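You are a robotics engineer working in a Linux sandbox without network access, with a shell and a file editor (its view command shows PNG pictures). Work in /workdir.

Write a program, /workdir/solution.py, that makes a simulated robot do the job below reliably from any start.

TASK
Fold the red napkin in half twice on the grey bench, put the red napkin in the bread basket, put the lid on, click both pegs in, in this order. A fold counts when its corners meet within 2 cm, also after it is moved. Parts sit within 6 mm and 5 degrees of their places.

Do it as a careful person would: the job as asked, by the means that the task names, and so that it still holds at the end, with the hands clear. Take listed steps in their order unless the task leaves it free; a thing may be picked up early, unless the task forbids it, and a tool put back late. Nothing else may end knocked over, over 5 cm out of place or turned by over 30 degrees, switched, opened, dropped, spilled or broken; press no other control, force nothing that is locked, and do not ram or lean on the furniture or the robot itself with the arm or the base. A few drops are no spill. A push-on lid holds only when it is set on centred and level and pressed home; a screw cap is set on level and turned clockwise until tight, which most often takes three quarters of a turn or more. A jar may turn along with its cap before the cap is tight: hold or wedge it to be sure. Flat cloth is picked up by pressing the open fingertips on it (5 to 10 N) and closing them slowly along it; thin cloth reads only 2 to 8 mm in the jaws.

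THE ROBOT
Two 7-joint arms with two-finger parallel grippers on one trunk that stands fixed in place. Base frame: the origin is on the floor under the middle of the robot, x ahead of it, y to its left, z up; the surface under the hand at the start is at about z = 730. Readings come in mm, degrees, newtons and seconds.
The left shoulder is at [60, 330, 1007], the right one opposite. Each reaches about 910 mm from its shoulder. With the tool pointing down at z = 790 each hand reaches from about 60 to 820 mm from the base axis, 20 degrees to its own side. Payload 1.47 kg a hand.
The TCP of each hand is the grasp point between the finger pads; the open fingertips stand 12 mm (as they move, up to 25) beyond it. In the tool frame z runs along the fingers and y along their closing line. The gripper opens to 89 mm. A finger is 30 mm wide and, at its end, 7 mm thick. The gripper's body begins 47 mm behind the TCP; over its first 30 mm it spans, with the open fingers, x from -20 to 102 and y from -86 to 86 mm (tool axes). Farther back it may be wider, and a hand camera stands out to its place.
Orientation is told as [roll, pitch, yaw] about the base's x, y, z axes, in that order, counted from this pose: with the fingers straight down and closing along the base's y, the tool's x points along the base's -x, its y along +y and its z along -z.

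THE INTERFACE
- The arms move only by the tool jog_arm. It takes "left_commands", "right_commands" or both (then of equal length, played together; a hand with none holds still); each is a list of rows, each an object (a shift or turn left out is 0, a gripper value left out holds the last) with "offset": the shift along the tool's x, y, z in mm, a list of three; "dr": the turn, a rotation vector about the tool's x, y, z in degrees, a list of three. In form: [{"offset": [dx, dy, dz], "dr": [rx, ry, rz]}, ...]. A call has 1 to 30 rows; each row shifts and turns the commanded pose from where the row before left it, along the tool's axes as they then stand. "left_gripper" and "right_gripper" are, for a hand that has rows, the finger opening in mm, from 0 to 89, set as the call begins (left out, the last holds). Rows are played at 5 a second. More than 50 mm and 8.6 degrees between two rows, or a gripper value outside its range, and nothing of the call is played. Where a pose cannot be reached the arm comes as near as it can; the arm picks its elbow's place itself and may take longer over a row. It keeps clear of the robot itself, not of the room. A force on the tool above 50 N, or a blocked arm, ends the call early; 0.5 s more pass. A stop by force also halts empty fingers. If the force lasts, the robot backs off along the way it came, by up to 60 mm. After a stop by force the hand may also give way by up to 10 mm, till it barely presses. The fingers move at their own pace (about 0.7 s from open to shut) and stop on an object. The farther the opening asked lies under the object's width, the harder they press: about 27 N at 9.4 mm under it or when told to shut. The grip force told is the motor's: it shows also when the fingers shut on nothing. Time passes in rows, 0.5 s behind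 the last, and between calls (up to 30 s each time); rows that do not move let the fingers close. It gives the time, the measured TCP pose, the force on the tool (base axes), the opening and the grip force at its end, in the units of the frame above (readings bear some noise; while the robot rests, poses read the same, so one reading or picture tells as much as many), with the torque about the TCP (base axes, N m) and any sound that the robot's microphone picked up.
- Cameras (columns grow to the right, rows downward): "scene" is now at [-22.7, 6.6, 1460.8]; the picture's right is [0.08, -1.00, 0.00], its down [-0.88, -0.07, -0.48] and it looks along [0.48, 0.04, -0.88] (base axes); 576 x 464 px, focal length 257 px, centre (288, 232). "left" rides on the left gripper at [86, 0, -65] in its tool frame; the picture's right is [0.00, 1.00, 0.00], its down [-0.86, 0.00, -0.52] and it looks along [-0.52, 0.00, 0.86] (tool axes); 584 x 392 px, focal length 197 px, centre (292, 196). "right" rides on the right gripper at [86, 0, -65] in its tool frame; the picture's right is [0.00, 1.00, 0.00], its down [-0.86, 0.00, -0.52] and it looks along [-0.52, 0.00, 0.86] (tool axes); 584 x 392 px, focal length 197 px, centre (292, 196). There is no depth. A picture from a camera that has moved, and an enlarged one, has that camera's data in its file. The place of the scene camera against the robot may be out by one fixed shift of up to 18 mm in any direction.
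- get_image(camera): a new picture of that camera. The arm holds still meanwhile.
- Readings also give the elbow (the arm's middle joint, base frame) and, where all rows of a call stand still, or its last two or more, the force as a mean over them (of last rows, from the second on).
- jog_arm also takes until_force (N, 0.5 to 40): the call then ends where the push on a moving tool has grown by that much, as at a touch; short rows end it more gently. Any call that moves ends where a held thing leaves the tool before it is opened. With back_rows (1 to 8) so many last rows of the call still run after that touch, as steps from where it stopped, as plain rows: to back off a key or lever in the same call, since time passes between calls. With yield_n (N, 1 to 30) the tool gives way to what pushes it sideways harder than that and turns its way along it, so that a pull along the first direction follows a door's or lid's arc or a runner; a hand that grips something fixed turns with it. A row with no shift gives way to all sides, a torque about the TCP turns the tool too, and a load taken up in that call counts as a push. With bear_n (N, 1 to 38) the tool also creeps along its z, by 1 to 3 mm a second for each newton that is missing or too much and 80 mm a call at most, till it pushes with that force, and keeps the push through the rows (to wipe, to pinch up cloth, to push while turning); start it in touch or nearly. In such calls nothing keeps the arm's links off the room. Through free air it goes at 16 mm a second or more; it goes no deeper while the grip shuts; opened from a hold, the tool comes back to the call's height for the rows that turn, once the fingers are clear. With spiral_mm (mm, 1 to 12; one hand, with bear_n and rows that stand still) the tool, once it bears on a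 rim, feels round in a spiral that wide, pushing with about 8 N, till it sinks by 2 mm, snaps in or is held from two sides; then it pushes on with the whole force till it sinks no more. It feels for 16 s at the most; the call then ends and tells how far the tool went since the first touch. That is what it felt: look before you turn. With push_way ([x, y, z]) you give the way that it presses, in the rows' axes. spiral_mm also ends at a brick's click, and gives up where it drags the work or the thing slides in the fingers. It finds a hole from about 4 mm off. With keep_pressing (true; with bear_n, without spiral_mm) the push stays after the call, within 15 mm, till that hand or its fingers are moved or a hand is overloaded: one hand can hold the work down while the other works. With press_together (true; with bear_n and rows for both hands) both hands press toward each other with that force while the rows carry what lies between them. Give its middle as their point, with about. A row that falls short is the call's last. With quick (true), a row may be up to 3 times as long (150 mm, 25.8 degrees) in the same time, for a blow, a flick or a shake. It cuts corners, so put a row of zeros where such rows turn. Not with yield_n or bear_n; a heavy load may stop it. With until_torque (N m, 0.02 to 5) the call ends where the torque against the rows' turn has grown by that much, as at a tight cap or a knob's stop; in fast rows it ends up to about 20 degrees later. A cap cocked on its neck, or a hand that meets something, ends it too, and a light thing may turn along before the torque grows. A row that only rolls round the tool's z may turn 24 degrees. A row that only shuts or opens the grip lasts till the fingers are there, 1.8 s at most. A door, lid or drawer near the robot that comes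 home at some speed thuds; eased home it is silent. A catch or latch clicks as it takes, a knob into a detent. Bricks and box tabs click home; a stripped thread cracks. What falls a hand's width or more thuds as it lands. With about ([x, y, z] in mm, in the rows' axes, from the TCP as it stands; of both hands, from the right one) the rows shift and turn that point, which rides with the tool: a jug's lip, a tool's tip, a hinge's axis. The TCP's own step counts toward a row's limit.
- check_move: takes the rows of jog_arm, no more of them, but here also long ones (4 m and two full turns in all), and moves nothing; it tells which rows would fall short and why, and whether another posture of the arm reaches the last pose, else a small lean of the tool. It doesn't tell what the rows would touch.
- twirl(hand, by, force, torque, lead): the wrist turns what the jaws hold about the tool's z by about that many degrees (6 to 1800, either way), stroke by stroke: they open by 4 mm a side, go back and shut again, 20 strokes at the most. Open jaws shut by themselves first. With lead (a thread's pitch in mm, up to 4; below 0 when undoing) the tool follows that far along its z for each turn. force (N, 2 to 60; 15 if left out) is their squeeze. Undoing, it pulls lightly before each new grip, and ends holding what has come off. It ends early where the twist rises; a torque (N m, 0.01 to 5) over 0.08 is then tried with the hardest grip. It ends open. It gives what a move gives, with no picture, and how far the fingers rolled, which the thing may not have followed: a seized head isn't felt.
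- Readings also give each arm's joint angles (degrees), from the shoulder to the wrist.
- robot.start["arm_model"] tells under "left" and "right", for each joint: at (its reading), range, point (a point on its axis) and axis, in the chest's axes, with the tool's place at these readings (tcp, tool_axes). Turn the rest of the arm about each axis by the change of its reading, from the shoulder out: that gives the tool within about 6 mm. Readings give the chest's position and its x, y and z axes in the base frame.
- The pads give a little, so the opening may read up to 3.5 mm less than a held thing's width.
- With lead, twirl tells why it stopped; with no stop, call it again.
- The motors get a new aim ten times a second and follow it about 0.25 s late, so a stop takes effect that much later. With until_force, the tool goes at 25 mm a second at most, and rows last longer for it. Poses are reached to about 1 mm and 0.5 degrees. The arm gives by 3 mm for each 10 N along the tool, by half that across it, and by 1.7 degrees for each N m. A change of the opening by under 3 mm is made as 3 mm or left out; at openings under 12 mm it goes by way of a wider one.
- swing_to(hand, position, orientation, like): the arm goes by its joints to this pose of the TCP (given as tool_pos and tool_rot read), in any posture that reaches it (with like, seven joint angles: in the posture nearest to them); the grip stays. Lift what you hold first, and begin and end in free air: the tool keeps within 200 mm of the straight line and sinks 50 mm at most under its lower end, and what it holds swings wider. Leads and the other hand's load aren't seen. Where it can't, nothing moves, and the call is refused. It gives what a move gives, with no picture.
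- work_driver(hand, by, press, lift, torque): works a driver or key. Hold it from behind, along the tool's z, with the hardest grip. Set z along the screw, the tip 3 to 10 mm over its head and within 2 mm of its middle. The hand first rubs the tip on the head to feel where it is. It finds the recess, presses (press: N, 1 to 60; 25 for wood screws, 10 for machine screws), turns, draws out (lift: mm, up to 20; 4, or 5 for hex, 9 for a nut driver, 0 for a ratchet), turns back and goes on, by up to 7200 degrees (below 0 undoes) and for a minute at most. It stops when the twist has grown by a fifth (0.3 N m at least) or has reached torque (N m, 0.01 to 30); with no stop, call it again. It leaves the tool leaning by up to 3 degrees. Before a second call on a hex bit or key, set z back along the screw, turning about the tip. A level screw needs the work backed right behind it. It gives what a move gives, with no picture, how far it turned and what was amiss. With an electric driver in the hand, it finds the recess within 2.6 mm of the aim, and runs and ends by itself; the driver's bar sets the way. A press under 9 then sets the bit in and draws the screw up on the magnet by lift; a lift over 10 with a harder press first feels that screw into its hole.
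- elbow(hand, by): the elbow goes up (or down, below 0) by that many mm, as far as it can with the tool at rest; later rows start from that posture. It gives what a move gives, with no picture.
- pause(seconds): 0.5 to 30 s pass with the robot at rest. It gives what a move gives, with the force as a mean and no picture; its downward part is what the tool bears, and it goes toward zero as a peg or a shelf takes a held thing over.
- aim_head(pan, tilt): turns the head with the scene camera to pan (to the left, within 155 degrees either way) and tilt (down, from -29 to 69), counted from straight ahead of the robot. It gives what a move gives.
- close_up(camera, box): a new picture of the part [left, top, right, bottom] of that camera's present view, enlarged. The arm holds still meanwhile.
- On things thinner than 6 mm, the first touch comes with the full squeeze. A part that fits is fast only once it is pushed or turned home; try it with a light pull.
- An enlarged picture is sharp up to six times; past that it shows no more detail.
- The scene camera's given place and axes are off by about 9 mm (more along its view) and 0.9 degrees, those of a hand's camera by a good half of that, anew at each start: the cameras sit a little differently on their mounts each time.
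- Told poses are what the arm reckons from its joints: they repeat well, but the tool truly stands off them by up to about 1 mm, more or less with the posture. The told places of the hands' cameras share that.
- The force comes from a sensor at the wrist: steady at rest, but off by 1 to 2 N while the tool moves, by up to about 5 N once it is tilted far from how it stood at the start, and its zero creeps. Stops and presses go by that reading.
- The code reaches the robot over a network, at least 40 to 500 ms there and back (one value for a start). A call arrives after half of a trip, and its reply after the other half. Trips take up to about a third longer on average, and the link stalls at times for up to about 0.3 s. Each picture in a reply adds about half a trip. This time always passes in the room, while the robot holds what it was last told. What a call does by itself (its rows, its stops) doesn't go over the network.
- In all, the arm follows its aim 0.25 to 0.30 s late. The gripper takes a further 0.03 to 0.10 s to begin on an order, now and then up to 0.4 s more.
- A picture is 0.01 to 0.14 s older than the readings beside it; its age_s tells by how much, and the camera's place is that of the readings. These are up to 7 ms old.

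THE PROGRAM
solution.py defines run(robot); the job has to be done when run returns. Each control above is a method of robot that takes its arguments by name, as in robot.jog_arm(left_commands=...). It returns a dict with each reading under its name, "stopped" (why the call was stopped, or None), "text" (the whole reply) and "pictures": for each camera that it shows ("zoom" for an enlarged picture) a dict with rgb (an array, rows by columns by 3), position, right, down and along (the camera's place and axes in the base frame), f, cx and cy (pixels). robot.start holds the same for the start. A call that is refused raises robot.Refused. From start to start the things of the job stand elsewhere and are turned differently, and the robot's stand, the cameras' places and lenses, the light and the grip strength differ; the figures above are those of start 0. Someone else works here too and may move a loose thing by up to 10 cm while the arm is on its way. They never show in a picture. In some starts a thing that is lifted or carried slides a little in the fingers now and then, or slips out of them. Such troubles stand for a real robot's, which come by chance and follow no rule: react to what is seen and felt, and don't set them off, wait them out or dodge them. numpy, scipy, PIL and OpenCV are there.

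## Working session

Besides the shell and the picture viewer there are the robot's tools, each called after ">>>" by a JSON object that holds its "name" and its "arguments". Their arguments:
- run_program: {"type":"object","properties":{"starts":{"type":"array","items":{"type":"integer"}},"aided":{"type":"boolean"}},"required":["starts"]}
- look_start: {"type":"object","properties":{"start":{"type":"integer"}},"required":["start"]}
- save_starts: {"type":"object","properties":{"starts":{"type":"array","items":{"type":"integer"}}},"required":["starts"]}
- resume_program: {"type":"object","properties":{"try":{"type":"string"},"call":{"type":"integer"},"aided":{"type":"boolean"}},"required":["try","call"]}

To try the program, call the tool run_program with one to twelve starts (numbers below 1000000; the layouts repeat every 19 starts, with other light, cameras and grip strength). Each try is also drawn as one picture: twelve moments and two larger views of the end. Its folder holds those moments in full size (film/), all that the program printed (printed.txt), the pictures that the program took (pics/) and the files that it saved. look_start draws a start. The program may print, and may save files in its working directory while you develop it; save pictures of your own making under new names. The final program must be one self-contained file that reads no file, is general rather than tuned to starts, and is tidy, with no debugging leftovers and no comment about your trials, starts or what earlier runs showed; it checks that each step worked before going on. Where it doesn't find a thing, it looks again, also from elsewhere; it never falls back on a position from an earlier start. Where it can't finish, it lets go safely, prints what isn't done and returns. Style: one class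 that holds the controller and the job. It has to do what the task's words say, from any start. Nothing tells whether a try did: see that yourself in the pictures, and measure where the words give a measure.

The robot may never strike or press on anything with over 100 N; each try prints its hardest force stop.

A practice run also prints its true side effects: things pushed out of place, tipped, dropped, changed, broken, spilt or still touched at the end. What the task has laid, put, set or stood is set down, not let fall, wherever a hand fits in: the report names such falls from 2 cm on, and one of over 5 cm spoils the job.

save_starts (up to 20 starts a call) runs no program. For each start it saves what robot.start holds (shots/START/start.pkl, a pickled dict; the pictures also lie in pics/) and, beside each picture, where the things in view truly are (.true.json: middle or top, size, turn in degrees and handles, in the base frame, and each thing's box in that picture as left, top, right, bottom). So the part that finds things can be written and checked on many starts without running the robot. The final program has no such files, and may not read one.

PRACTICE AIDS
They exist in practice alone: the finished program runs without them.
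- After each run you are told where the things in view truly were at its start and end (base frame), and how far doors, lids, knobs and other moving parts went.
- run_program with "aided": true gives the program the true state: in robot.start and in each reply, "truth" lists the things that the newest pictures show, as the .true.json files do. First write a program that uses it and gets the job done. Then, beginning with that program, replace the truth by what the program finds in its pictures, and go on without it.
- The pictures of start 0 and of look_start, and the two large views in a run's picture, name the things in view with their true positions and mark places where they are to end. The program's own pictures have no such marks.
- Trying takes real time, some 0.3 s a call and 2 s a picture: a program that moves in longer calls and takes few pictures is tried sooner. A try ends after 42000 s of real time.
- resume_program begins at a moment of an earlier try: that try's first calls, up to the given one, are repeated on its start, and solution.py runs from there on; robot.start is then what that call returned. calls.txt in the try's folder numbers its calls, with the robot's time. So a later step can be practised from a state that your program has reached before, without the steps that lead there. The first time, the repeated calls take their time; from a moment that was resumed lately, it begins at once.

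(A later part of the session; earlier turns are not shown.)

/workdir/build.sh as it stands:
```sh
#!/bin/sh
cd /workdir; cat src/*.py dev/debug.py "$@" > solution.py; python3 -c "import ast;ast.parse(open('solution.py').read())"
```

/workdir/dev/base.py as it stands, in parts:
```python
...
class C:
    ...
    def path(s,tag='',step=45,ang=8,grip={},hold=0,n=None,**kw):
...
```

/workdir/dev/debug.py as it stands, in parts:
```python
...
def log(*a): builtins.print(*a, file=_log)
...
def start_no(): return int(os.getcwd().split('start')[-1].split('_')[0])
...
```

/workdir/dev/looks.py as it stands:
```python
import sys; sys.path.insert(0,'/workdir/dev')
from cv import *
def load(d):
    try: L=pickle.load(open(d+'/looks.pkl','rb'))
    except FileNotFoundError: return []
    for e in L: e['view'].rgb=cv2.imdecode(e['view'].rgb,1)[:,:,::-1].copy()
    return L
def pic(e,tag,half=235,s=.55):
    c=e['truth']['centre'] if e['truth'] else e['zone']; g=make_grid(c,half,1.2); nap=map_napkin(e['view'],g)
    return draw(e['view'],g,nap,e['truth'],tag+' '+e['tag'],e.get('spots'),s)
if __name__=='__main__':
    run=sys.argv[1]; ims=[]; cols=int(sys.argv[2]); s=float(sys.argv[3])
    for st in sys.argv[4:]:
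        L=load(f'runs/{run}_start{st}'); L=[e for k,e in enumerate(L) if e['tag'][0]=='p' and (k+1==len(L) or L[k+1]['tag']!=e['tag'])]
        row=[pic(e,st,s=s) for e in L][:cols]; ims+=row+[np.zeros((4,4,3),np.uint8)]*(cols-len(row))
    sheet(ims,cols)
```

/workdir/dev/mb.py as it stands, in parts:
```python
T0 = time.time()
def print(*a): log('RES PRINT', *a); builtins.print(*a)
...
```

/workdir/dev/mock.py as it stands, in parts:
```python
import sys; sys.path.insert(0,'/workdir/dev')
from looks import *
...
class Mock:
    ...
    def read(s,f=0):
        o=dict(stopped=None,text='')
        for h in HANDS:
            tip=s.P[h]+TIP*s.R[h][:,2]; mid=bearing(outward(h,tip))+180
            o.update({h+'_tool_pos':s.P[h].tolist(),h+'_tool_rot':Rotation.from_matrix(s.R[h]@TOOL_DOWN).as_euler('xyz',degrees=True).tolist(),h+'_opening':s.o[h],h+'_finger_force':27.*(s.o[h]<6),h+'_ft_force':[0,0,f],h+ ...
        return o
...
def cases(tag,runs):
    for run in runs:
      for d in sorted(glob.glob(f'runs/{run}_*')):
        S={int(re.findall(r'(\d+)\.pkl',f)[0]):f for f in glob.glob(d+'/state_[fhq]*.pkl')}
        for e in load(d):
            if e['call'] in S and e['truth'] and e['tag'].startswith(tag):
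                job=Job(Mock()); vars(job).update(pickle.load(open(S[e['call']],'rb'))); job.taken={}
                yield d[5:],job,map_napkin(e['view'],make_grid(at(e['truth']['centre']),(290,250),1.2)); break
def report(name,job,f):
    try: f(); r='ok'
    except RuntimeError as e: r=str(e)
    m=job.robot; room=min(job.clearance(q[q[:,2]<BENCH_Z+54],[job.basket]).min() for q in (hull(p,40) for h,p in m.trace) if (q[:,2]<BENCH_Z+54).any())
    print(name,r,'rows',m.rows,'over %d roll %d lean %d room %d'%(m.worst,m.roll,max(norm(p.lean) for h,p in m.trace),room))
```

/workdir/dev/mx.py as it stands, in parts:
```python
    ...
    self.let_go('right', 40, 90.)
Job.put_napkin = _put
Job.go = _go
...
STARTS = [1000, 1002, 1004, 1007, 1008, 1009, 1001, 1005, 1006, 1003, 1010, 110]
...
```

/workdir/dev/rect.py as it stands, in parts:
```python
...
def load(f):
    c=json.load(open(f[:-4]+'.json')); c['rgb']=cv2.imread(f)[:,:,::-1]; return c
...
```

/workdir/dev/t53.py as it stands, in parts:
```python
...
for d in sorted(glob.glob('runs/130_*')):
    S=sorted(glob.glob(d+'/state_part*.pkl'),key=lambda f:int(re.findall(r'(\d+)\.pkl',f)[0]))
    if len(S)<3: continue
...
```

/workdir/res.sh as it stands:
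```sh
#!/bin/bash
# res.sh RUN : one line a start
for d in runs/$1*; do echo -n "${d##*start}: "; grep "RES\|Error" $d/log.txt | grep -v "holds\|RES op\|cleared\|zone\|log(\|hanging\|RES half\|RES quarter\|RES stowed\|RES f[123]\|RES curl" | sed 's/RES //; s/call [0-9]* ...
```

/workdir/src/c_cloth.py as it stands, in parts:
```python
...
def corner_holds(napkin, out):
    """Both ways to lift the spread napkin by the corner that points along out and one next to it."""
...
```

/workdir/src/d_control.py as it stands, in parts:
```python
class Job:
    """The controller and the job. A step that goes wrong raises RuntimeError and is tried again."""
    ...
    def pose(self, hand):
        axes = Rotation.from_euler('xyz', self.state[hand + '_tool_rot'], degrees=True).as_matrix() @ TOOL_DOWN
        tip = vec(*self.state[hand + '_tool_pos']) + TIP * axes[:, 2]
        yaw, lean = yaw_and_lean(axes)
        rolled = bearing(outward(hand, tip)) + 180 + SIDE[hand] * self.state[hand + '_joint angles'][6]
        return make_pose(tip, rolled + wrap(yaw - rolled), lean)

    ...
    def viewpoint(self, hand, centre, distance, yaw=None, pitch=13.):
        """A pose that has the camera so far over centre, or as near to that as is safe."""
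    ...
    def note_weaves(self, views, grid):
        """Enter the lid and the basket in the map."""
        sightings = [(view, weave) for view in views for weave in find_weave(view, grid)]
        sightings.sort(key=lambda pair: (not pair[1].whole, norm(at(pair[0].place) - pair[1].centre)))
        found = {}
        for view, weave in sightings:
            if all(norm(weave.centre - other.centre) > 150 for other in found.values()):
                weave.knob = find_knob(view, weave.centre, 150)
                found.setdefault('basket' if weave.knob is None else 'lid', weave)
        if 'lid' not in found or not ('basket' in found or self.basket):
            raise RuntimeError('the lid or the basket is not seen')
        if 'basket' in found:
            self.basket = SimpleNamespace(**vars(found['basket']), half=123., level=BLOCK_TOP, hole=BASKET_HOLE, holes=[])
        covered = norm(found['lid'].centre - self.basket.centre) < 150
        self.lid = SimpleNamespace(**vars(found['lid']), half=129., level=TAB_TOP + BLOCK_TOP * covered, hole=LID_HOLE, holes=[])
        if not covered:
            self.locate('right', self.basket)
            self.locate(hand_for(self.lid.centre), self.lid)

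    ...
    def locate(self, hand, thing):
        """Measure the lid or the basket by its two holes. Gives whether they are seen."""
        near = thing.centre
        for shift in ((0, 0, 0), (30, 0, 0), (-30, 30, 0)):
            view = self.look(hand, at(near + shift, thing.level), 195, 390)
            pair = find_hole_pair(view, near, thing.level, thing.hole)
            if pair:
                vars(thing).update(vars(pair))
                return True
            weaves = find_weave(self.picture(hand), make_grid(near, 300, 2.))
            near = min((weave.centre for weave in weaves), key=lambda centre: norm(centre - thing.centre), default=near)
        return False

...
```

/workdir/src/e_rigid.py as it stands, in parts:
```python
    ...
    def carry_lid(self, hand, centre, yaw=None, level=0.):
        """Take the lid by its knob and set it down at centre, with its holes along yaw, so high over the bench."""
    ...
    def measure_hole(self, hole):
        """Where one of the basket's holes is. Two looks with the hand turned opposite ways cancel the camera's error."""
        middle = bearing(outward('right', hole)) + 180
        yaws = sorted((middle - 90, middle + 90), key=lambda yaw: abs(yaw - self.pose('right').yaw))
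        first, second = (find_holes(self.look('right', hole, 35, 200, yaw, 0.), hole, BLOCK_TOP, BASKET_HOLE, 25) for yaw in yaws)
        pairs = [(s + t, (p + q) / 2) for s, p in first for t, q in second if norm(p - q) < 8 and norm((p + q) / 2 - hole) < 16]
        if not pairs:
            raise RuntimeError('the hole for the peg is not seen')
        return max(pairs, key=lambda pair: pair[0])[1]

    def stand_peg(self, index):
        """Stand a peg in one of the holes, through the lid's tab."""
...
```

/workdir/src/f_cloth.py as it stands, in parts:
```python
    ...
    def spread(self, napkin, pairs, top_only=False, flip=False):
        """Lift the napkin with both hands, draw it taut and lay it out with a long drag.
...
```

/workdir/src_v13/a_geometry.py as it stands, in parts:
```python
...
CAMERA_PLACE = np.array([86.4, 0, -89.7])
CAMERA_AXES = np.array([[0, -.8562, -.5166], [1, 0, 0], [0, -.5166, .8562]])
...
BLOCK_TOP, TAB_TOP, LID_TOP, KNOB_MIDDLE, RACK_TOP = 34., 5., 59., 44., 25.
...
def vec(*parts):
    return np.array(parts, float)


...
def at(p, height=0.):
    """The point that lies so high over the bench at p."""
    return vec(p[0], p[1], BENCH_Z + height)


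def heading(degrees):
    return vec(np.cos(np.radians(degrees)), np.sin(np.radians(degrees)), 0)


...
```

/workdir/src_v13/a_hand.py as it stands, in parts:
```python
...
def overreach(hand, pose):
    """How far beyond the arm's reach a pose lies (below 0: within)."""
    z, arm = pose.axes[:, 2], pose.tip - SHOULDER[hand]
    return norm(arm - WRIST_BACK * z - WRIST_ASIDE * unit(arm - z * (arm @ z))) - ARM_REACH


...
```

```bash
cd /workdir; cat >> dev/mx.py <<'E'
_carry = Job.carry_lid
def _cl(job, hand, centre, yaw=None, level=0.):
    k = STARTS.index(start_no()) if start_no() in STARTS else 0
    if level and not getattr(job, '_twisted', 0): job._twisted = 1; yaw += (0, 6, -3, -9)[k % 4]; log('RES twist', (0, 6, -3, -9)[k % 4])
    return _carry(job, hand, centre, yaw, level)
Job.carry_lid = _cl
E
./build.sh dev/mb.py dev/mx.py
cat > dev/t61.py <<'E'
import sys; sys.path.insert(0,'/workdir/dev')
import mock; from mock import *
import time
G=vars(mock)
src=open('dev/mx.py').read()
src=src[:src.index('Job.put_napkin = _put')]
G.update(time=time,T0=time.time(),start_no=lambda:1004,STARTS=[1000,1002,1004],log=print)
exec(src,G)
n=[0]
def st(job,tag,pic=False):
    n[0]+=1
    if n[0]%14==0: job._cycled=1
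G['stage2']=st
for name,job,nap in cases('f2',['130']):
    job.stalls=0
    report(name,job,lambda: G['_put'](job,nap))
for name,job,nap in cases('p',['130']):
    job.stalls=0
    report(name,job,lambda: job.spread(nap,corner_holds(nap,heading(45)),flip=True))
job=Job(Mock()); job.wall=900.
for c in [(458,185),(500,100),(700,0),(600,-230),(750,-500),(400,-600)]:
    p=job.viewpoint('right',at(c,5),390); cam=p.tip+p.axes@CAMERA_PLACE; z=(p.axes@CAMERA_AXES)[:,2]
    print(c,p.tip.round(),p.lean.round(),'cam',cam.round(),'looks at',(cam+z*(735-cam[2])/z[2]).round(),round(overreach('right',p)))
# lid and pegs
d='runs/130_start92'; S=sorted(glob.glob(d+'/state_part*.pkl'),key=lambda f:int(re.findall(r'(\d+)\.pkl',f)[0]))
job=Job(Mock()); vars(job).update(pickle.load(open(S[0],'rb'))); job.taken={}
job.robot.read0=job.robot.read
job.opening=lambda h:32.; job.picture=lambda *a:None; G['find_hole_pair']=lambda *a:None; G['find_knob']=lambda v,c,r:c
job.lid.centre=at((500,-20)); job.carry_lid('right',job.basket.centre,job.basket.yaw,BLOCK_TOP); print('lid ok',job.pose('right').tip)
job=Job(Mock()); vars(job).update(pickle.load(open(S[1],'rb'))); job.taken={}; job.holding=lambda h:True; job.lid_stays=lambda:True; job.picture=lambda *a:None
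G['find_holes']=lambda v,h,*a:[(.9,h+vec(22,0,0)),(.5,h+vec(1,1,0))]
s=job.seats[0].copy(); job.stand_peg(0); print('peg ok',job.seats[0]-s)
E
python3 dev/t61.py
```

```text
130_start100 ok rows 445 over -82 roll 123 lean 10 room 192
130_start101 ok rows 436 over -33 roll 134 lean 12 room 213
130_start102 ok rows 445 over -111 roll 131 lean 10 room 259
130_start103 ok rows 437 over 0 roll 120 lean 16 room 193
130_start110 ok rows 435 over -110 roll 121 lean 10 room 201
130_start92 ok rows 437 over -90 roll 125 lean 10 room 141
130_start93 ok rows 438 over -165 roll 129 lean 10 room 214
130_start96 ok rows 436 over -143 roll 127 lean 10 room 223
130_start97 ok rows 436 over -123 roll 124 lean 10 room 181
130_start98 ok rows 438 over -133 roll 127 lean 36 room 198
130_start99 ok rows 438 over -1 roll 130 lean 10 room 162
130_start100 ok rows 120 over 0 roll 123 lean 19 room 27
130_start101 ok rows 136 over -59 roll 117 lean 0 room 23
130_start102 ok rows 118 over -3 roll 136 lean 12 room 109
130_start103 ok rows 118 over 0 roll 121 lean 29 room 21
130_start110 ok rows 118 over 0 roll 129 lean 14 room 49
130_start92 ok rows 120 over -1 roll 126 lean 13 room 27
130_start93 ok rows 118 over -2 roll 132 lean 7 room 76
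130_start94 ok rows 120 over -2 roll 129 lean 15 room 47
130_start96 ok rows 118 over -2 roll 129 lean 8 room 80
130_start97 ok rows 120 over -1 roll 126 lean 12 room 33
130_start98 ok rows 118 over -2 roll 136 lean 10 room 62
130_start99 ok rows 138 over -14 roll 116 lean 0 room 5
(458, 185) [ 405.  183. 1037.] [10.  0.  0.] cam [ 390.   96. 1125.] looks at [459. 336. 735.] -41
(500, 100) [ 441.  164. 1020.] [ 12. -13.   0.] cam [ 420.  100. 1125.] looks at [499. 231. 735.] -3
(700, 0) [ 624.   26. 1031.] [15. -5.  0.] cam [ 600.  -51. 1125.] looks at [700. 143. 735.] -19
(600, -230) [ 600. -166. 1018.] [ -0. -13.   0.] cam [ 600. -230. 1125.] looks at [ 600. -102.  735.] -52
(750, -500) [ 726. -436. 1018.] [  5. -13.   0.] cam [ 718. -500. 1125.] looks at [ 749. -372.  735.] -5
(400, -600) [ 400. -536. 1018.] [ -0. -13.   0.] cam [ 400. -600. 1125.] looks at [ 400. -472.  735.] -236
lid ok [ 499.75921129 -340.88337082  853.        ]
peg ok [1. 1. 0.]
```

```bash
cd /workdir; cp -r src src_v14; python3 -c "
import ast;ast.parse(open('solution.py').read());print('ok')"; tail -12 solution.py
```

```text
ok
Job.recover = _rc
Job.hanging = _hanging
STARTS = [1000, 1002, 1004, 1007, 1008, 1009, 1001, 1005, 1006, 1003, 1010, 110]
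def main(job):
    global JOB
    JOB = job; job.run()
_carry = Job.carry_lid
def _cl(job, hand, centre, yaw=None, level=0.):
    k = STARTS.index(start_no()) if start_no() in STARTS else 0
    if level and not getattr(job, '_twisted', 0): job._twisted = 1; yaw += (0, 6, -3, -9)[k % 4]; log('RES twist', (0, 6, -3, -9)[k % 4])
    return _carry(job, hand, centre, yaw, level)
Job.carry_lid = _cl
```

>>> {"name": "run_program", "arguments": {"starts": [1000,1002,1004,1007,1008,1009,1001,1005,1006,1003,1010,110], "aided": true}}

```text
start 1000: the program ran to its end; ended at 739 s after 310 calls; force stops 0; side effects: none; picture: runs/132_start1000/film.png
truly, at the start (base frame, mm): red napkin middle [487.0, 25.0, 752.0], its own corners [[596.0, 49.0, 731.0], [514.0, -28.0, 731.0], [513.0, -47.0, 752.0], [441.0, 119.0, 731.0]], 25% lying open; grey bench top [525.0, 40.0, 730.0], turned -90.0 degrees; bread basket top [549.0, -293.0, 734.0], turned -135.0 degrees; bread basket middle [549.0, -293.0, 757.0], turned -135.0 degrees; woven basket lid middle [550.0, 480.0, 757.0], turned -76.0 degrees; red lid peg middle [314.0, 85.0, 740.0], turned -36.0 degrees; red lid peg middle [293.0, 251.0, 740.0], turned 140.0 degrees
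truly, at the end (base frame, mm): red napkin middle [532.0, 56.0, 731.0], its own corners [[365.0, 232.0, 731.0], [685.0, 196.0, 753.0], [700.0, -118.0, 736.0], [390.0, -77.0, 743.0]], 97% lying open; grey bench top [525.0, 40.0, 730.0], turned -90.0 degrees; bread basket top [549.0, -293.0, 734.0], turned -135.0 degrees; bread basket middle [549.0, -293.0, 757.0], turned -135.0 degrees; woven basket lid middle [550.0, 480.0, 757.0], turned -76.0 degrees; red lid peg middle [385.0, 303.0, 741.0], turned -46.0 degrees; red lid peg middle [307.0, 302.0, 741.0], turned -90.0 degrees
truly, parts that move: second right window handle turns from 0 (shut) to 90 (open) degrees: 0 at the start, 0 to 0 on the way, 0 at the end; second left window handle turns from 0 (shut) to 90 (open) degrees: 0 at the start, 0 to 0 on the way, 0 at the end
Trying again: the napkin was not caught
ERR

start 1002: the program ran to its end; ended at 846 s after 389 calls; force stops 0; side effects: none; picture: runs/132_start1002/film.png
truly, at the start (base frame, mm): red napkin middle [426.0, -62.0, 750.0], its own corners [[520.0, -15.0, 731.0], [451.0, -118.0, 731.0], [446.0, -189.0, 735.0], [336.0, 57.0, 731.0]], 30% lying open; grey bench top [475.0, -60.0, 730.0], turned -90.0 degrees; bread basket top [364.0, -414.0, 734.0], turned 17.0 degrees; bread basket middle [364.0, -414.0, 757.0], turned 17.0 degrees; woven basket lid middle [349.0, 252.0, 757.0], turned -103.0 degrees; red lid peg middle [543.0, -142.0, 740.0], turned 35.0 degrees; red lid peg middle [614.0, 323.0, 740.0], turned 94.0 degrees
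truly, at the end (base frame, mm): red napkin middle [362.0, -406.0, 737.0], its own corners [[249.0, -360.0, 735.0], [258.0, -360.0, 735.0], [261.0, -371.0, 735.0], [251.0, -360.0, 736.0]], 26% lying open; grey bench top [475.0, -60.0, 730.0], turned -90.0 degrees; bread basket top [362.0, -399.0, 734.0], turned 25.0 degrees; bread basket middle [362.0, -399.0, 757.0], turned 25.0 degrees; woven basket lid middle [362.0, -399.0, 792.0], turned -155.0 degrees; red lid peg middle [300.0, -268.0, 774.0], turned 40.0 degrees; red lid peg middle [424.0, -530.0, 775.0], turned -144.0 degrees
Trying again: something slipped out of a hand
Trying again: the lid does not sink onto the basket
The job is done.

start 1004: the program ran to its end; ended at 818 s after 328 calls; force stops 0; side effects: none; picture: runs/132_start1004/film.png
truly, at the start (base frame, mm): red napkin middle [526.0, -12.0, 750.0], its own corners [[620.0, 35.0, 731.0], [551.0, -68.0, 731.0], [546.0, -139.0, 735.0], [436.0, 107.0, 731.0]], 30% lying open; grey bench top [575.0, -10.0, 730.0], turned -90.0 degrees; bread basket top [500.0, -342.0, 734.0], turned 170.0 degrees; bread basket middle [500.0, -342.0, 757.0], turned 170.0 degrees; woven basket lid middle [471.0, 366.0, 757.0], turned -93.0 degrees; red lid peg middle [775.0, 201.0, 740.0], turned -22.0 degrees; red lid peg middle [703.0, -76.0, 740.0], turned -146.0 degrees
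truly, at the end (base frame, mm): red napkin middle [501.0, -344.0, 737.0], its own corners [[432.0, -255.0, 735.0], [441.0, -254.0, 735.0], [436.0, -257.0, 735.0], [432.0, -249.0, 735.0]], 25% lying open; grey bench top [575.0, -10.0, 730.0], turned -90.0 degrees; bread basket middle [500.0, -342.0, 757.0], turned 170.0 degrees; woven basket lid middle [500.0, -342.0, 792.0], turned -10.0 degrees; red lid peg middle [525.0, -199.0, 775.0], turned -17.0 degrees; red lid peg middle [474.0, -485.0, 774.0], turned -73.0 degrees
truly, parts that move: second right window handle turns from 0 (shut) to 90 (open) degrees: 0 at the start, 0 to 0 on the way, 0 at the end; second left window handle turns from 0 (shut) to 90 (open) degrees: 0 at the start, 0 to 0 on the way, 0 at the end
Trying again: something slipped out of a hand
The job is done.

start 1007: the program ran to its end; ended at 805 s after 361 calls; force stops 0; side effects: none; picture: runs/132_start1007/film.png
truly, at the start (base frame, mm): red napkin middle [426.0, 38.0, 750.0], its own corners [[520.0, 85.0, 731.0], [451.0, -18.0, 731.0], [446.0, -89.0, 735.0], [336.0, 157.0, 731.0]], 30% lying open; grey bench top [475.0, 40.0, 730.0], turned -90.0 degrees; bread basket top [450.0, -345.0, 734.0], turned -55.0 degrees; bread basket middle [450.0, -345.0, 757.0], turned -55.0 degrees; woven basket lid middle [383.0, 411.0, 757.0], turned -104.0 degrees; red lid peg middle [394.0, 187.0, 740.0], turned 7.0 degrees; red lid peg middle [235.0, 171.0, 740.0], turned -21.0 degrees
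truly, at the end (base frame, mm): red napkin middle [456.0, -349.0, 737.0], its own corners [[342.0, -325.0, 735.0], [351.0, -319.0, 735.0], [350.0, -323.0, 735.0], [340.0, -323.0, 736.0]], 26% lying open; grey bench top [475.0, 40.0, 730.0], turned -90.0 degrees; bread basket middle [450.0, -346.0, 757.0], turned -56.0 degrees; woven basket lid middle [449.0, -346.0, 792.0], turned -56.0 degrees; red lid peg middle [330.0, -427.0, 774.0], turned 21.0 degrees; red lid peg middle [570.0, -265.0, 775.0], turned 140.0 degrees
Trying again: the peg was missed
The job is done.

start 1008: the program ran to its end; ended at 751 s after 318 calls; force stops 0; side effects: none; picture: runs/132_start1008/film.png
truly, at the start (base frame, mm): red napkin middle [487.0, -16.0, 752.0], its own corners [[581.0, 14.0, 745.0], [512.0, -66.0, 731.0], [494.0, -62.0, 778.0], [433.0, 114.0, 731.0]], 26% lying open; grey bench top [525.0, 40.0, 730.0], turned -90.0 degrees; bread basket top [464.0, -425.0, 734.0], turned -170.0 degrees; bread basket middle [464.0, -425.0, 757.0], turned -170.0 degrees; woven basket lid middle [439.0, 481.0, 757.0], turned -178.0 degrees; red lid peg middle [617.0, 142.0, 740.0], turned 132.0 degrees; red lid peg middle [373.0, 201.0, 740.0], turned 159.0 degrees
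truly, at the end (base frame, mm): red napkin middle [464.0, -425.0, 738.0], its own corners [[368.0, -368.0, 735.0], [381.0, -350.0, 735.0], [393.0, -344.0, 742.0], [381.0, -353.0, 735.0]], 25% lying open; grey bench top [525.0, 40.0, 730.0], turned -90.0 degrees; bread basket middle [464.0, -424.0, 757.0], turned -171.0 degrees; woven basket lid middle [464.0, -424.0, 792.0], turned -171.0 degrees; red lid peg middle [441.0, -281.0, 775.0], turned -2.0 degrees; red lid peg middle [488.0, -567.0, 774.0], turned -12.0 degrees
Trying again: something slipped out of a hand
The job is done.

start 1009: the program ran to its end; ended at 876 s after 323 calls; force stops 0; side effects: none; picture: runs/132_start1009/film.png
truly, at the start (base frame, mm): red napkin middle [526.0, -34.0, 748.0], its own corners [[641.0, 12.0, 734.0], [553.0, -87.0, 731.0], [552.0, -163.0, 749.0], [427.0, 89.0, 731.0]], 32% lying open; grey bench top [575.0, -10.0, 730.0], turned -90.0 degrees; bread basket top [602.0, -346.0, 734.0], turned -153.0 degrees; bread basket middle [602.0, -346.0, 757.0], turned -153.0 degrees; woven basket lid middle [458.0, 342.0, 757.0], turned 16.0 degrees; red lid peg middle [607.0, 93.0, 740.0], turned 148.0 degrees; red lid peg middle [692.0, 43.0, 740.0], turned -157.0 degrees
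truly, at the end (base frame, mm): red napkin middle [609.0, -355.0, 737.0], its own corners [[504.0, -319.0, 735.0], [499.0, -315.0, 737.0], [498.0, -314.0, 735.0], [504.0, -311.0, 735.0]], 26% lying open; grey bench top [575.0, -10.0, 730.0], turned -90.0 degrees; bread basket middle [612.0, -356.0, 757.0], turned -155.0 degrees; woven basket lid middle [612.0, -356.0, 792.0], turned 25.0 degrees; red lid peg middle [673.0, -487.0, 776.0], turned 176.0 degrees; red lid peg middle [551.0, -224.0, 775.0], turned 6.0 degrees
truly, parts that move: second right window handle turns from 0 (shut) to 90 (open) degrees: 0 at the start, 0 to 0 on the way, 0 at the end; second left window handle turns from 0 (shut) to 90 (open) degrees: 0 at the start, 0 to 0 on the way, 0 at the end
The job is done.

start 1001: the program ran to its end; ended at 912 s after 393 calls; force stops 0; side effects: none; picture: runs/132_start1001/film.png
truly, at the start (base frame, mm): red napkin middle [426.0, 38.0, 750.0], its own corners [[520.0, 85.0, 731.0], [451.0, -18.0, 731.0], [446.0, -89.0, 735.0], [336.0, 157.0, 731.0]], 30% lying open; grey bench top [475.0, 40.0, 730.0], turned -90.0 degrees; bread basket top [407.0, -263.0, 734.0], turned -86.0 degrees; bread basket middle [407.0, -263.0, 757.0], turned -86.0 degrees; woven basket lid middle [395.0, 505.0, 757.0], turned 59.0 degrees; red lid peg middle [395.0, 155.0, 740.0], turned -43.0 degrees; red lid peg middle [582.0, 99.0, 740.0], turned -16.0 degrees
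truly, at the end (base frame, mm): red napkin middle [349.0, -311.0, 739.0], its own corners [[291.0, -246.0, 735.0], [258.0, -241.0, 740.0], [260.0, -236.0, 736.0], [262.0, -238.0, 735.0]], 24% lying open; grey bench top [475.0, 40.0, 730.0], turned -90.0 degrees; bread basket top [340.0, -299.0, 734.0], turned -88.0 degrees; bread basket middle [340.0, -299.0, 757.0], turned -88.0 degrees; woven basket lid middle [339.0, -298.0, 792.0], turned 92.0 degrees; red lid peg middle [485.0, -292.0, 774.0], turned 102.0 degrees; red lid peg middle [195.0, -305.0, 776.0], turned 108.0 degrees
Trying again: something slipped out of a hand
Trying again: something slipped out of a hand
Trying again: something slipped out of a hand
Trying again: something slipped out of a hand
The job is done.

start 1005: the program ran to its end; ended at 833 s after 359 calls; force stops 0; side effects: none; picture: runs/132_start1005/film.png
truly, at the start (base frame, mm): red napkin middle [376.0, -6.0, 752.0], its own corners [[478.0, 29.0, 731.0], [400.0, -66.0, 731.0], [357.0, -136.0, 739.0], [320.0, 113.0, 731.0]], 31% lying open; grey bench top [475.0, 40.0, 730.0], turned -90.0 degrees; bread basket top [362.0, -408.0, 734.0], turned -171.0 degrees; bread basket middle [362.0, -408.0, 757.0], turned -171.0 degrees; woven basket lid middle [366.0, 447.0, 757.0], turned 164.0 degrees; red lid peg middle [592.0, 142.0, 740.0], turned 101.0 degrees; red lid peg middle [273.0, 206.0, 740.0], turned 124.0 degrees
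truly, at the end (base frame, mm): red napkin middle [362.0, -419.0, 739.0], its own corners [[295.0, -359.0, 735.0], [295.0, -345.0, 737.0], [263.0, -354.0, 735.0], [262.0, -367.0, 735.0]], 24% lying open; grey bench top [475.0, 40.0, 730.0], turned -90.0 degrees; bread basket middle [362.0, -409.0, 757.0], turned -170.0 degrees; woven basket lid middle [363.0, -409.0, 792.0], turned -170.0 degrees; red lid peg middle [338.0, -266.0, 776.0], turned -2.0 degrees; red lid peg middle [386.0, -552.0, 774.0], turned 179.0 degrees
Trying again: the ridge in the napkin was missed
Trying again: something slipped out of a hand
The job is done.

start 1006: the program ran to its end; ended at 769 s after 307 calls; force stops 0; side effects: none; picture: runs/132_start1006/film.png
truly, at the start (base frame, mm): red napkin middle [536.0, -35.0, 752.0], its own corners [[640.0, 11.0, 731.0], [572.0, -97.0, 731.0], [568.0, -71.0, 767.0], [435.0, 71.0, 731.0]], 27% lying open; grey bench top [575.0, -10.0, 730.0], turned -90.0 degrees; bread basket top [506.0, -443.0, 734.0], turned -178.0 degrees; bread basket middle [506.0, -443.0, 757.0], turned -178.0 degrees; woven basket lid middle [447.0, 371.0, 757.0], turned -179.0 degrees; red lid peg middle [590.0, 162.0, 740.0], turned 31.0 degrees; red lid peg middle [780.0, 7.0, 740.0], turned -125.0 degrees
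truly, at the end (base frame, mm): red napkin middle [514.0, -454.0, 737.0], its own corners [[430.0, -382.0, 735.0], [439.0, -370.0, 739.0], [452.0, -367.0, 741.0], [436.0, -371.0, 735.0]], 25% lying open; grey bench top [575.0, -10.0, 730.0], turned -90.0 degrees; bread basket middle [515.0, -444.0, 757.0], turned 179.0 degrees; woven basket lid middle [515.0, -444.0, 792.0], turned 179.0 degrees; red lid peg middle [514.0, -589.0, 775.0], turned -168.0 degrees; red lid peg middle [517.0, -299.0, 774.0], turned -44.0 degrees
truly, parts that move: second right window handle turns from 0 (shut) to 90 (open) degrees: 0 at the start, 0 to 0 on the way, 0 at the end; second left window handle turns from 0 (shut) to 90 (open) degrees: 0 at the start, 0 to 0 on the way, 0 at the end
Trying again: something slipped out of a hand
The job is done.

start 1003: the program ran to its end; ended at 1123 s after 462 calls; force stops 0; side effects: none; picture: runs/132_start1003/film.png
truly, at the start (base frame, mm): red napkin middle [594.0, -50.0, 749.0], its own corners [[688.0, 17.0, 731.0], [627.0, -85.0, 731.0], [610.0, -103.0, 753.0], [505.0, 56.0, 731.0]], 29% lying open; grey bench top [575.0, -10.0, 730.0], turned -90.0 degrees; bread basket top [623.0, -369.0, 734.0], turned 26.0 degrees; bread basket middle [623.0, -369.0, 757.0], turned 26.0 degrees; woven basket lid middle [492.0, 342.0, 757.0], turned 106.0 degrees; red lid peg middle [666.0, 81.0, 740.0], turned -154.0 degrees; red lid peg middle [772.0, 119.0, 740.0], turned 12.0 degrees
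truly, at the end (base frame, mm): red napkin middle [628.0, -386.0, 737.0], its own corners [[528.0, -354.0, 734.0], [524.0, -353.0, 735.0], [514.0, -355.0, 735.0], [513.0, -355.0, 735.0]], 26% lying open; grey bench top [575.0, -10.0, 730.0], turned -90.0 degrees; bread basket middle [624.0, -375.0, 757.0], turned 30.0 degrees; woven basket lid middle [624.0, -375.0, 792.0], turned 29.0 degrees; red lid peg middle [696.0, -501.0, 774.0], turned -141.0 degrees; red lid peg middle [553.0, -249.0, 775.0], turned -138.0 degrees
truly, parts that move: second right window handle turns from 0 (shut) to 90 (open) degrees: 0 at the start, 0 to 0 on the way, 0 at the end; second left window handle turns from 0 (shut) to 90 (open) degrees: 0 at the start, 0 to 0 on the way, 0 at the end
Trying again: the lid does not sink onto the basket
Trying again: something slipped out of a hand
Trying again: something slipped out of a hand
Trying again: something slipped out of a hand
The job is done.

start 1010: the program ran to its end; ended at 760 s after 301 calls; force stops 0; side effects: none; picture: runs/132_start1010/film.png
truly, at the start (base frame, mm): red napkin middle [404.0, 1.0, 751.0], its own corners [[472.0, 85.0, 732.0], [430.0, -34.0, 730.0], [445.0, -37.0, 731.0], [356.0, 54.0, 731.0]], 20% lying open; grey bench top [475.0, -10.0, 730.0], turned -90.0 degrees; bread basket top [458.0, -444.0, 734.0], turned 134.0 degrees; bread basket middle [458.0, -444.0, 757.0], turned 134.0 degrees; woven basket lid middle [377.0, 337.0, 757.0], turned -94.0 degrees; red lid peg middle [705.0, 162.0, 740.0], turned 73.0 degrees; red lid peg middle [691.0, 292.0, 740.0], turned 101.0 degrees
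truly, at the end (base frame, mm): red napkin middle [441.0, -458.0, 737.0], its own corners [[440.0, -344.0, 735.0], [443.0, -344.0, 736.0], [445.0, -345.0, 736.0], [447.0, -344.0, 735.0]], 26% lying open; grey bench top [475.0, -10.0, 730.0], turned -90.0 degrees; bread basket middle [458.0, -444.0, 757.0], turned 134.0 degrees; woven basket lid middle [458.0, -444.0, 792.0], turned -45.0 degrees; red lid peg middle [562.0, -343.0, 775.0], turned -56.0 degrees; red lid peg middle [354.0, -545.0, 774.0], turned 172.0 degrees
truly, parts that move: second right window handle turns from 0 (shut) to 90 (open) degrees: 0 at the start, 0 to 0 on the way, 0 at the end; second left window handle turns from 0 (shut) to 90 (open) degrees: 0 at the start, 0 to 0 on the way, 0 at the end
The job is done.

start 110: the program ran to its end; ended at 886 s after 335 calls; force stops 0; side effects: none; picture: runs/132_start110/film.png
truly, at the start (base frame, mm): red napkin middle [594.0, -50.0, 749.0], its own corners [[688.0, 17.0, 731.0], [627.0, -85.0, 731.0], [610.0, -103.0, 753.0], [505.0, 56.0, 731.0]], 29% lying open; grey bench top [575.0, -10.0, 730.0], turned -90.0 degrees; bread basket top [623.0, -369.0, 734.0], turned 26.0 degrees; bread basket middle [623.0, -369.0, 757.0], turned 26.0 degrees; woven basket lid middle [492.0, 342.0, 757.0], turned 106.0 degrees; red lid peg middle [666.0, 81.0, 740.0], turned -154.0 degrees; red lid peg middle [772.0, 119.0, 740.0], turned 12.0 degrees
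truly, at the end (base frame, mm): red napkin middle [628.0, -376.0, 738.0], its own corners [[550.0, -333.0, 735.0], [522.0, -337.0, 736.0], [520.0, -339.0, 736.0], [516.0, -339.0, 735.0]], 25% lying open; grey bench top [575.0, -10.0, 730.0], turned -90.0 degrees; bread basket middle [622.0, -369.0, 757.0], turned 26.0 degrees; woven basket lid middle [623.0, -369.0, 792.0], turned 26.0 degrees; red lid peg middle [560.0, -238.0, 774.0], turned 17.0 degrees; red lid peg middle [685.0, -500.0, 775.0], turned -129.0 degrees
truly, parts that move: second right window handle turns from 0 (shut) to 90 (open) degrees: 0 at the start, 0 to 0 on the way, 0 at the end; second left window handle turns from 0 (shut) to 90 (open) degrees: 0 at the start, 0 to 0 on the way, 0 at the end
Trying again: something slipped out of a hand
The job is done.
```

```bash
cd /workdir; for d in runs/132*; do echo "== ${d##*start}"; grep "^CYC" $d/log.txt | awk '{ if ($2=="ready") printf "[%s/%s] ", $4, $6; else printf "%s %s/%s  ", $2, $4, $6 } END {print ""}'; done; ./res.sh 132 | cut -c1-700
```

```text
== 1000

== 1001
[10/39] V3 6/44  [46/40] V4 17/44  [61/38] V5 17/41  [56/39] V6 16/41  [30/38] V0 21/42  [17/41] V1 14/43  [19/39] V2 17/45  [10/40] V3 23/40  [17/39] V4 16/41  [11/38] V5 11/39  [14/40] V6 16/38  [16/40] V0 16/37  [14/43] V1 16/43  [43/39] V2 9/46  [47/38] V3 36/33  [34/39] V4 33/34  
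== 1002
[10/44] V0 6/41  [70/41] V2 9/32  [74/42] V4 9/30  [65/43] V6 9/30  [70/42] V1 12/36  [68/44] V3 13/37  [71/43] V5 11/35  [64/41] V0 15/35  [72/42] V2 8/30  [66/43] V4 8/30  [69/42] V6 7/31  [70/41] V1 8/30  [68/42] V3 7/30  [70/42] V5 6/32  [63/42] V0 15/34  
== 1003
[46/43] V4 10/34  [67/37] V1 7/32  [85/35] V5 5/31  [70/36] V2 9/30  [70/37] V6 9/31  [62/37] V3 12/29  [62/35] V0 10/40  [59/37] V4 9/30  [63/35] V1 8/29  [64/38] V5 11/32  [70/38] V2 9/32  [68/37] V6 15/32  
== 1004
[9/39] V1 9/32  [44/39] V4 7/32  [45/38] V0 13/37  [44/38] V3 26/34  [30/39] V6 28/35  [27/39] V2 29/32  [27/38] V5 9/33  [18/37] V1 10/33  [18/38] V4 9/34  [19/38] V0 10/36  [21/38] V3 10/34  [13/38] V6 9/33  [20/39] V2 9/31  [20/39] V5 8/33  [20/38] V1 9/33  [20/39] V4 10/33  
== 1005
[9/57] V3 9/57  [56/54] V5 37/44  [80/49] V0 47/42  [84/46] V2 36/40  [89/43] V4 37/39  [105/45] V6 37/39  [85/47] V1 34/40  [104/44] V3 37/40  [102/45] V5 36/39  [104/45] V0 37/40  [81/44] V2 41/39  [78/44] V4 48/38  
== 1006
[13/41] V4 10/35  [63/43] V0 20/33  [51/41] V3 27/33  [37/40] V6 33/34  [41/42] V2 34/35  [43/41] V5 24/34  [53/40] V1 33/32  [59/41] V4 31/37  [43/40] V0 33/37  [32/40] V3 32/34  [36/41] V6 31/36  [32/40] V2 35/33  [50/37] V5 28/33  
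== 1007
[13/52] V1 9/45  [34/42] V5 13/36  [40/43] V2 11/35  [34/41] V6 9/46  [31/39] V3 11/40  [53/41] V0 9/40  [57/38] V4 12/40  [39/41] V1 12/40  [33/41] V5 11/40  [38/43] V2 13/39  [29/41] V6 26/38  [36/40] V3 14/38  [70/40] V0 9/38  [41/42] V4 14/39  [33/43] V1 11/40  
== 1008
[17/41] V2 13/34  [90/54] V0 24/33  [56/48] V5 17/31  [62/47] V3 15/30  [72/50] V1 18/29  [75/58] V6 16/30  [71/50] V4 19/30  [81/48] V2 34/29  [70/46] V0 26/36  [55/48] V5 21/31  [50/38] V3 21/33  [46/41] V1 17/30  [45/37] V6 30/30  [46/39] V4 30/29  [53/39] V2 33/30  [51/39] V0 25/36  [49/40] V5 35/31  
== 1009
[10/45] V2 6/35  [58/39] V1 7/31  [61/39] V0 8/34  [75/38] V6 8/33  [63/40] V5 7/33  [67/38] V4 9/31  [63/38] V3 9/34  [68/39] V2 7/32  [79/38] V1 7/31  [84/39] V0 8/38  [69/40] V6 8/34  [68/39] V5 9/32  [71/40] V4 12/31  [68/38] V3 8/33  [81/39] V2 9/32  
== 1010
[14/43] V5 15/42  [74/36] V3 6/43  [76/37] V1 8/43  [77/35] V6 7/42  [63/37] V4 4/45  [73/37] V2 5/44  [71/37] V0 4/40  [82/40] V5 5/42  [53/38] V3 6/42  [36/40] V1 6/43  [43/41] V6 5/42  [45/45] V4 6/43  [40/41] V2 6/42  
== 110
[13/48] V5 6/34  [40/38] V4 9/33  [70/40] V3 12/36  [43/38] V2 15/33  [77/40] V1 18/36  [65/40] V0 35/36  [68/40] V6 33/31  [51/39] V5 32/31  [62/39] V4 32/33  [66/40] V3 34/30  [69/41] V2 33/36  [75/41] V1 32/33  [79/41] V0 34/36  
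1000: p0s 0.25|p1 0.48|p2 0.29|TOP|p3 0.92|p3s 0.96|curl c3 true 1 seen 12|FLIP|p4 0.89|p4s 0.89|p5 0.94|p5s 0.99|curl c3 true 19 seen 7|EAR|p6 0.95|p6s 0.99|curl c3 true 11 seen 4|FLIP|p7 0.98|p7s 0.99|curl c3 true 1 seen 8|FLIP|p8 0.91|p8s 0.9|p9 0.99|p9s 1.0|curl c3 true 5 seen 7|FLIP|p10 0.96|p10s 0.97|curl c1 true 1 seen 7|FLIP|p11 0.81|p11s 0.83|p12 0.99|p12s 0.98|curl c3 true 15 seen 10|FLIP|!the napkin was not caught|p13s 0.85|
1001: p0s 0.3|p1 0.75|p1s 0.75|p2 0.98|p2s 1.0|curl c1 true 1 seen -4|curl c3 true 1 seen -3|half true 9 seen 7|quarter true 11 seen 4|scoop 4.0 err 11|stowed true 33 seen 4|part True min 68|twist -3|!something slipped out of a hand|part True min 73|part True min 75|!something slipped out of a hand|part True min 82|PRINT The job is done.|
1002: p0s 0.3|!something slipped out of a hand|p0s 0.3|p1 0.63|p1s 0.76|p2 0.97|p2s 1.0|curl c3 true 1 seen 1|curl c1 true 7 seen 8|half true 5 seen 7|quarter true 10 seen 7|scoop 3.2 err 10|stowed true 16 seen 4|part True min 66|twist 6|!the lid does not sink onto the basket|part True min 72|part True min 75|part True min 77|PRINT The job is done.|
1003: p0s 0.29|p1 0.73|p1s 0.95|curl c3 true 1 seen 19|FLIP|p2 0.9|p2s 0.91|p3 0.99|curl c3 true 14 seen 13|FLIP|p4 1.0|curl c1 true 14 seen 9|FLIP|p5 0.98|curl c3 true 5 seen 6|curl c1 true 1 seen 1|half true 8 seen 7|quarter true 45 seen 4|scoop 3.9 err 44|stowed true 15 seen 8|part True min 66|twist 6|!the lid does not sink onto the basket|part True min 72|!something slipped out of a hand|part True min 80|part True min 84|PRINT The job is done.|
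1004: p0s 0.3|p1 0.65|p1s 0.74|p2 0.97|p2s 1.0|curl c3 true 1 seen -1|curl c1 true 1 seen 0|half true 5 seen 5|quarter true 8 seen 7|scoop 3.5 err 9|stowed true 10 seen 11|part True min 67|twist -3|part True min 69|part True min 73|!something slipped out of a hand|part True min 76|PRINT The job is done.|
1005: p0s 0.31|p1 0.78|p1s 0.98|curl c1 true 7 seen 5|curl c3 true 1 seen 1|half true 13 seen 11|!the ridge in the napkin was missed|half true 14 seen 99|TOP|p1 0.89|p1s 1.0|curl c1 true 2 seen 1|curl c3 true 1 seen 0|half true 9 seen 11|quarter true 6 seen 7|scoop 2.6 err 10|stowed true 42 seen 99|part True min 68|!something slipped out of a hand|twist -9|part True min 72|part True min 74|part True min 77|PRINT The job is done.|
1006: p0s 0.27|p1 0.62|p1s 0.82|p2 0.98|curl c1 true 1 seen 2|curl c3 true 6 seen 9|half true 9 seen 7|quarter true 13 seen 10|scoop 3.2 err 13|stowed true 27 seen 9|part True min 66|!something slipped out of a hand|twist 0|part True min 68|part True min 71|part True min 76|PRINT The job is done.|
1007: p0s 0.3|p1 0.72|p1s 0.87|p2 1.0|p2s 1.0|curl c3 true 3 seen -2|curl c1 true 5 seen 5|half true 11 seen 4|quarter true 13 seen 7|scoop 3.5 err 14|stowed true 11 seen 11|part True min 65|twist -9|part True min 68|!the peg was missed|part True min 72|part True min 75|PRINT The job is done.|
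1008: p0s 0.26|p1 0.69|p1s 0.83|p2 0.95|p2s 0.99|curl c1 true 3 seen 1|curl c3 true 1 seen 3|half true 6 seen 7|quarter true 16 seen 6|scoop 3.2 err 16|stowed true 35 seen 10|part True min 66|twist 0|part True min 68|part True min 71|!something slipped out of a hand|part True min 74|PRINT The job is done.|
1009: p0s 0.32|p1 0.66|p1s 0.84|p2 0.98|curl c1 true 2 seen 5|curl c3 true 15 seen 11|half true 6 seen 7|quarter true 9 seen 7|scoop 3.2 err 11|stowed true 9 seen 4|part True min 65|twist 6|part True min 69|part True min 72|part True min 77|PRINT The job is done.|
1010: p0s 0.2|p1 0.41|p2 0.79|p2s 0.78|p3 0.98|p3s 1.0|curl c1 true 8 seen 5|curl c3 true 1 seen 1|half true 7 seen 8|quarter true 14 seen 7|scoop 5.1 err 14|stowed true 7 seen 6|part True min 66|twist -3|part True min 69|part True min 72|part True min 75|PRINT The job is done.|
110: p0s 0.29|p1 0.62|p1s 0.8|p2 0.86|p2s 0.9|p3 1.0|curl c1 true 1 seen 6|curl c3 true 1 seen 0|half true 7 seen 7|quarter true 14 seen 7|scoop 3.3 err 13|stowed true 35 seen 9|part True min 66|twist -9|!something slipped out of a hand|part True min 71|part True min 74|part True min 77|PRINT The job is done.|
```

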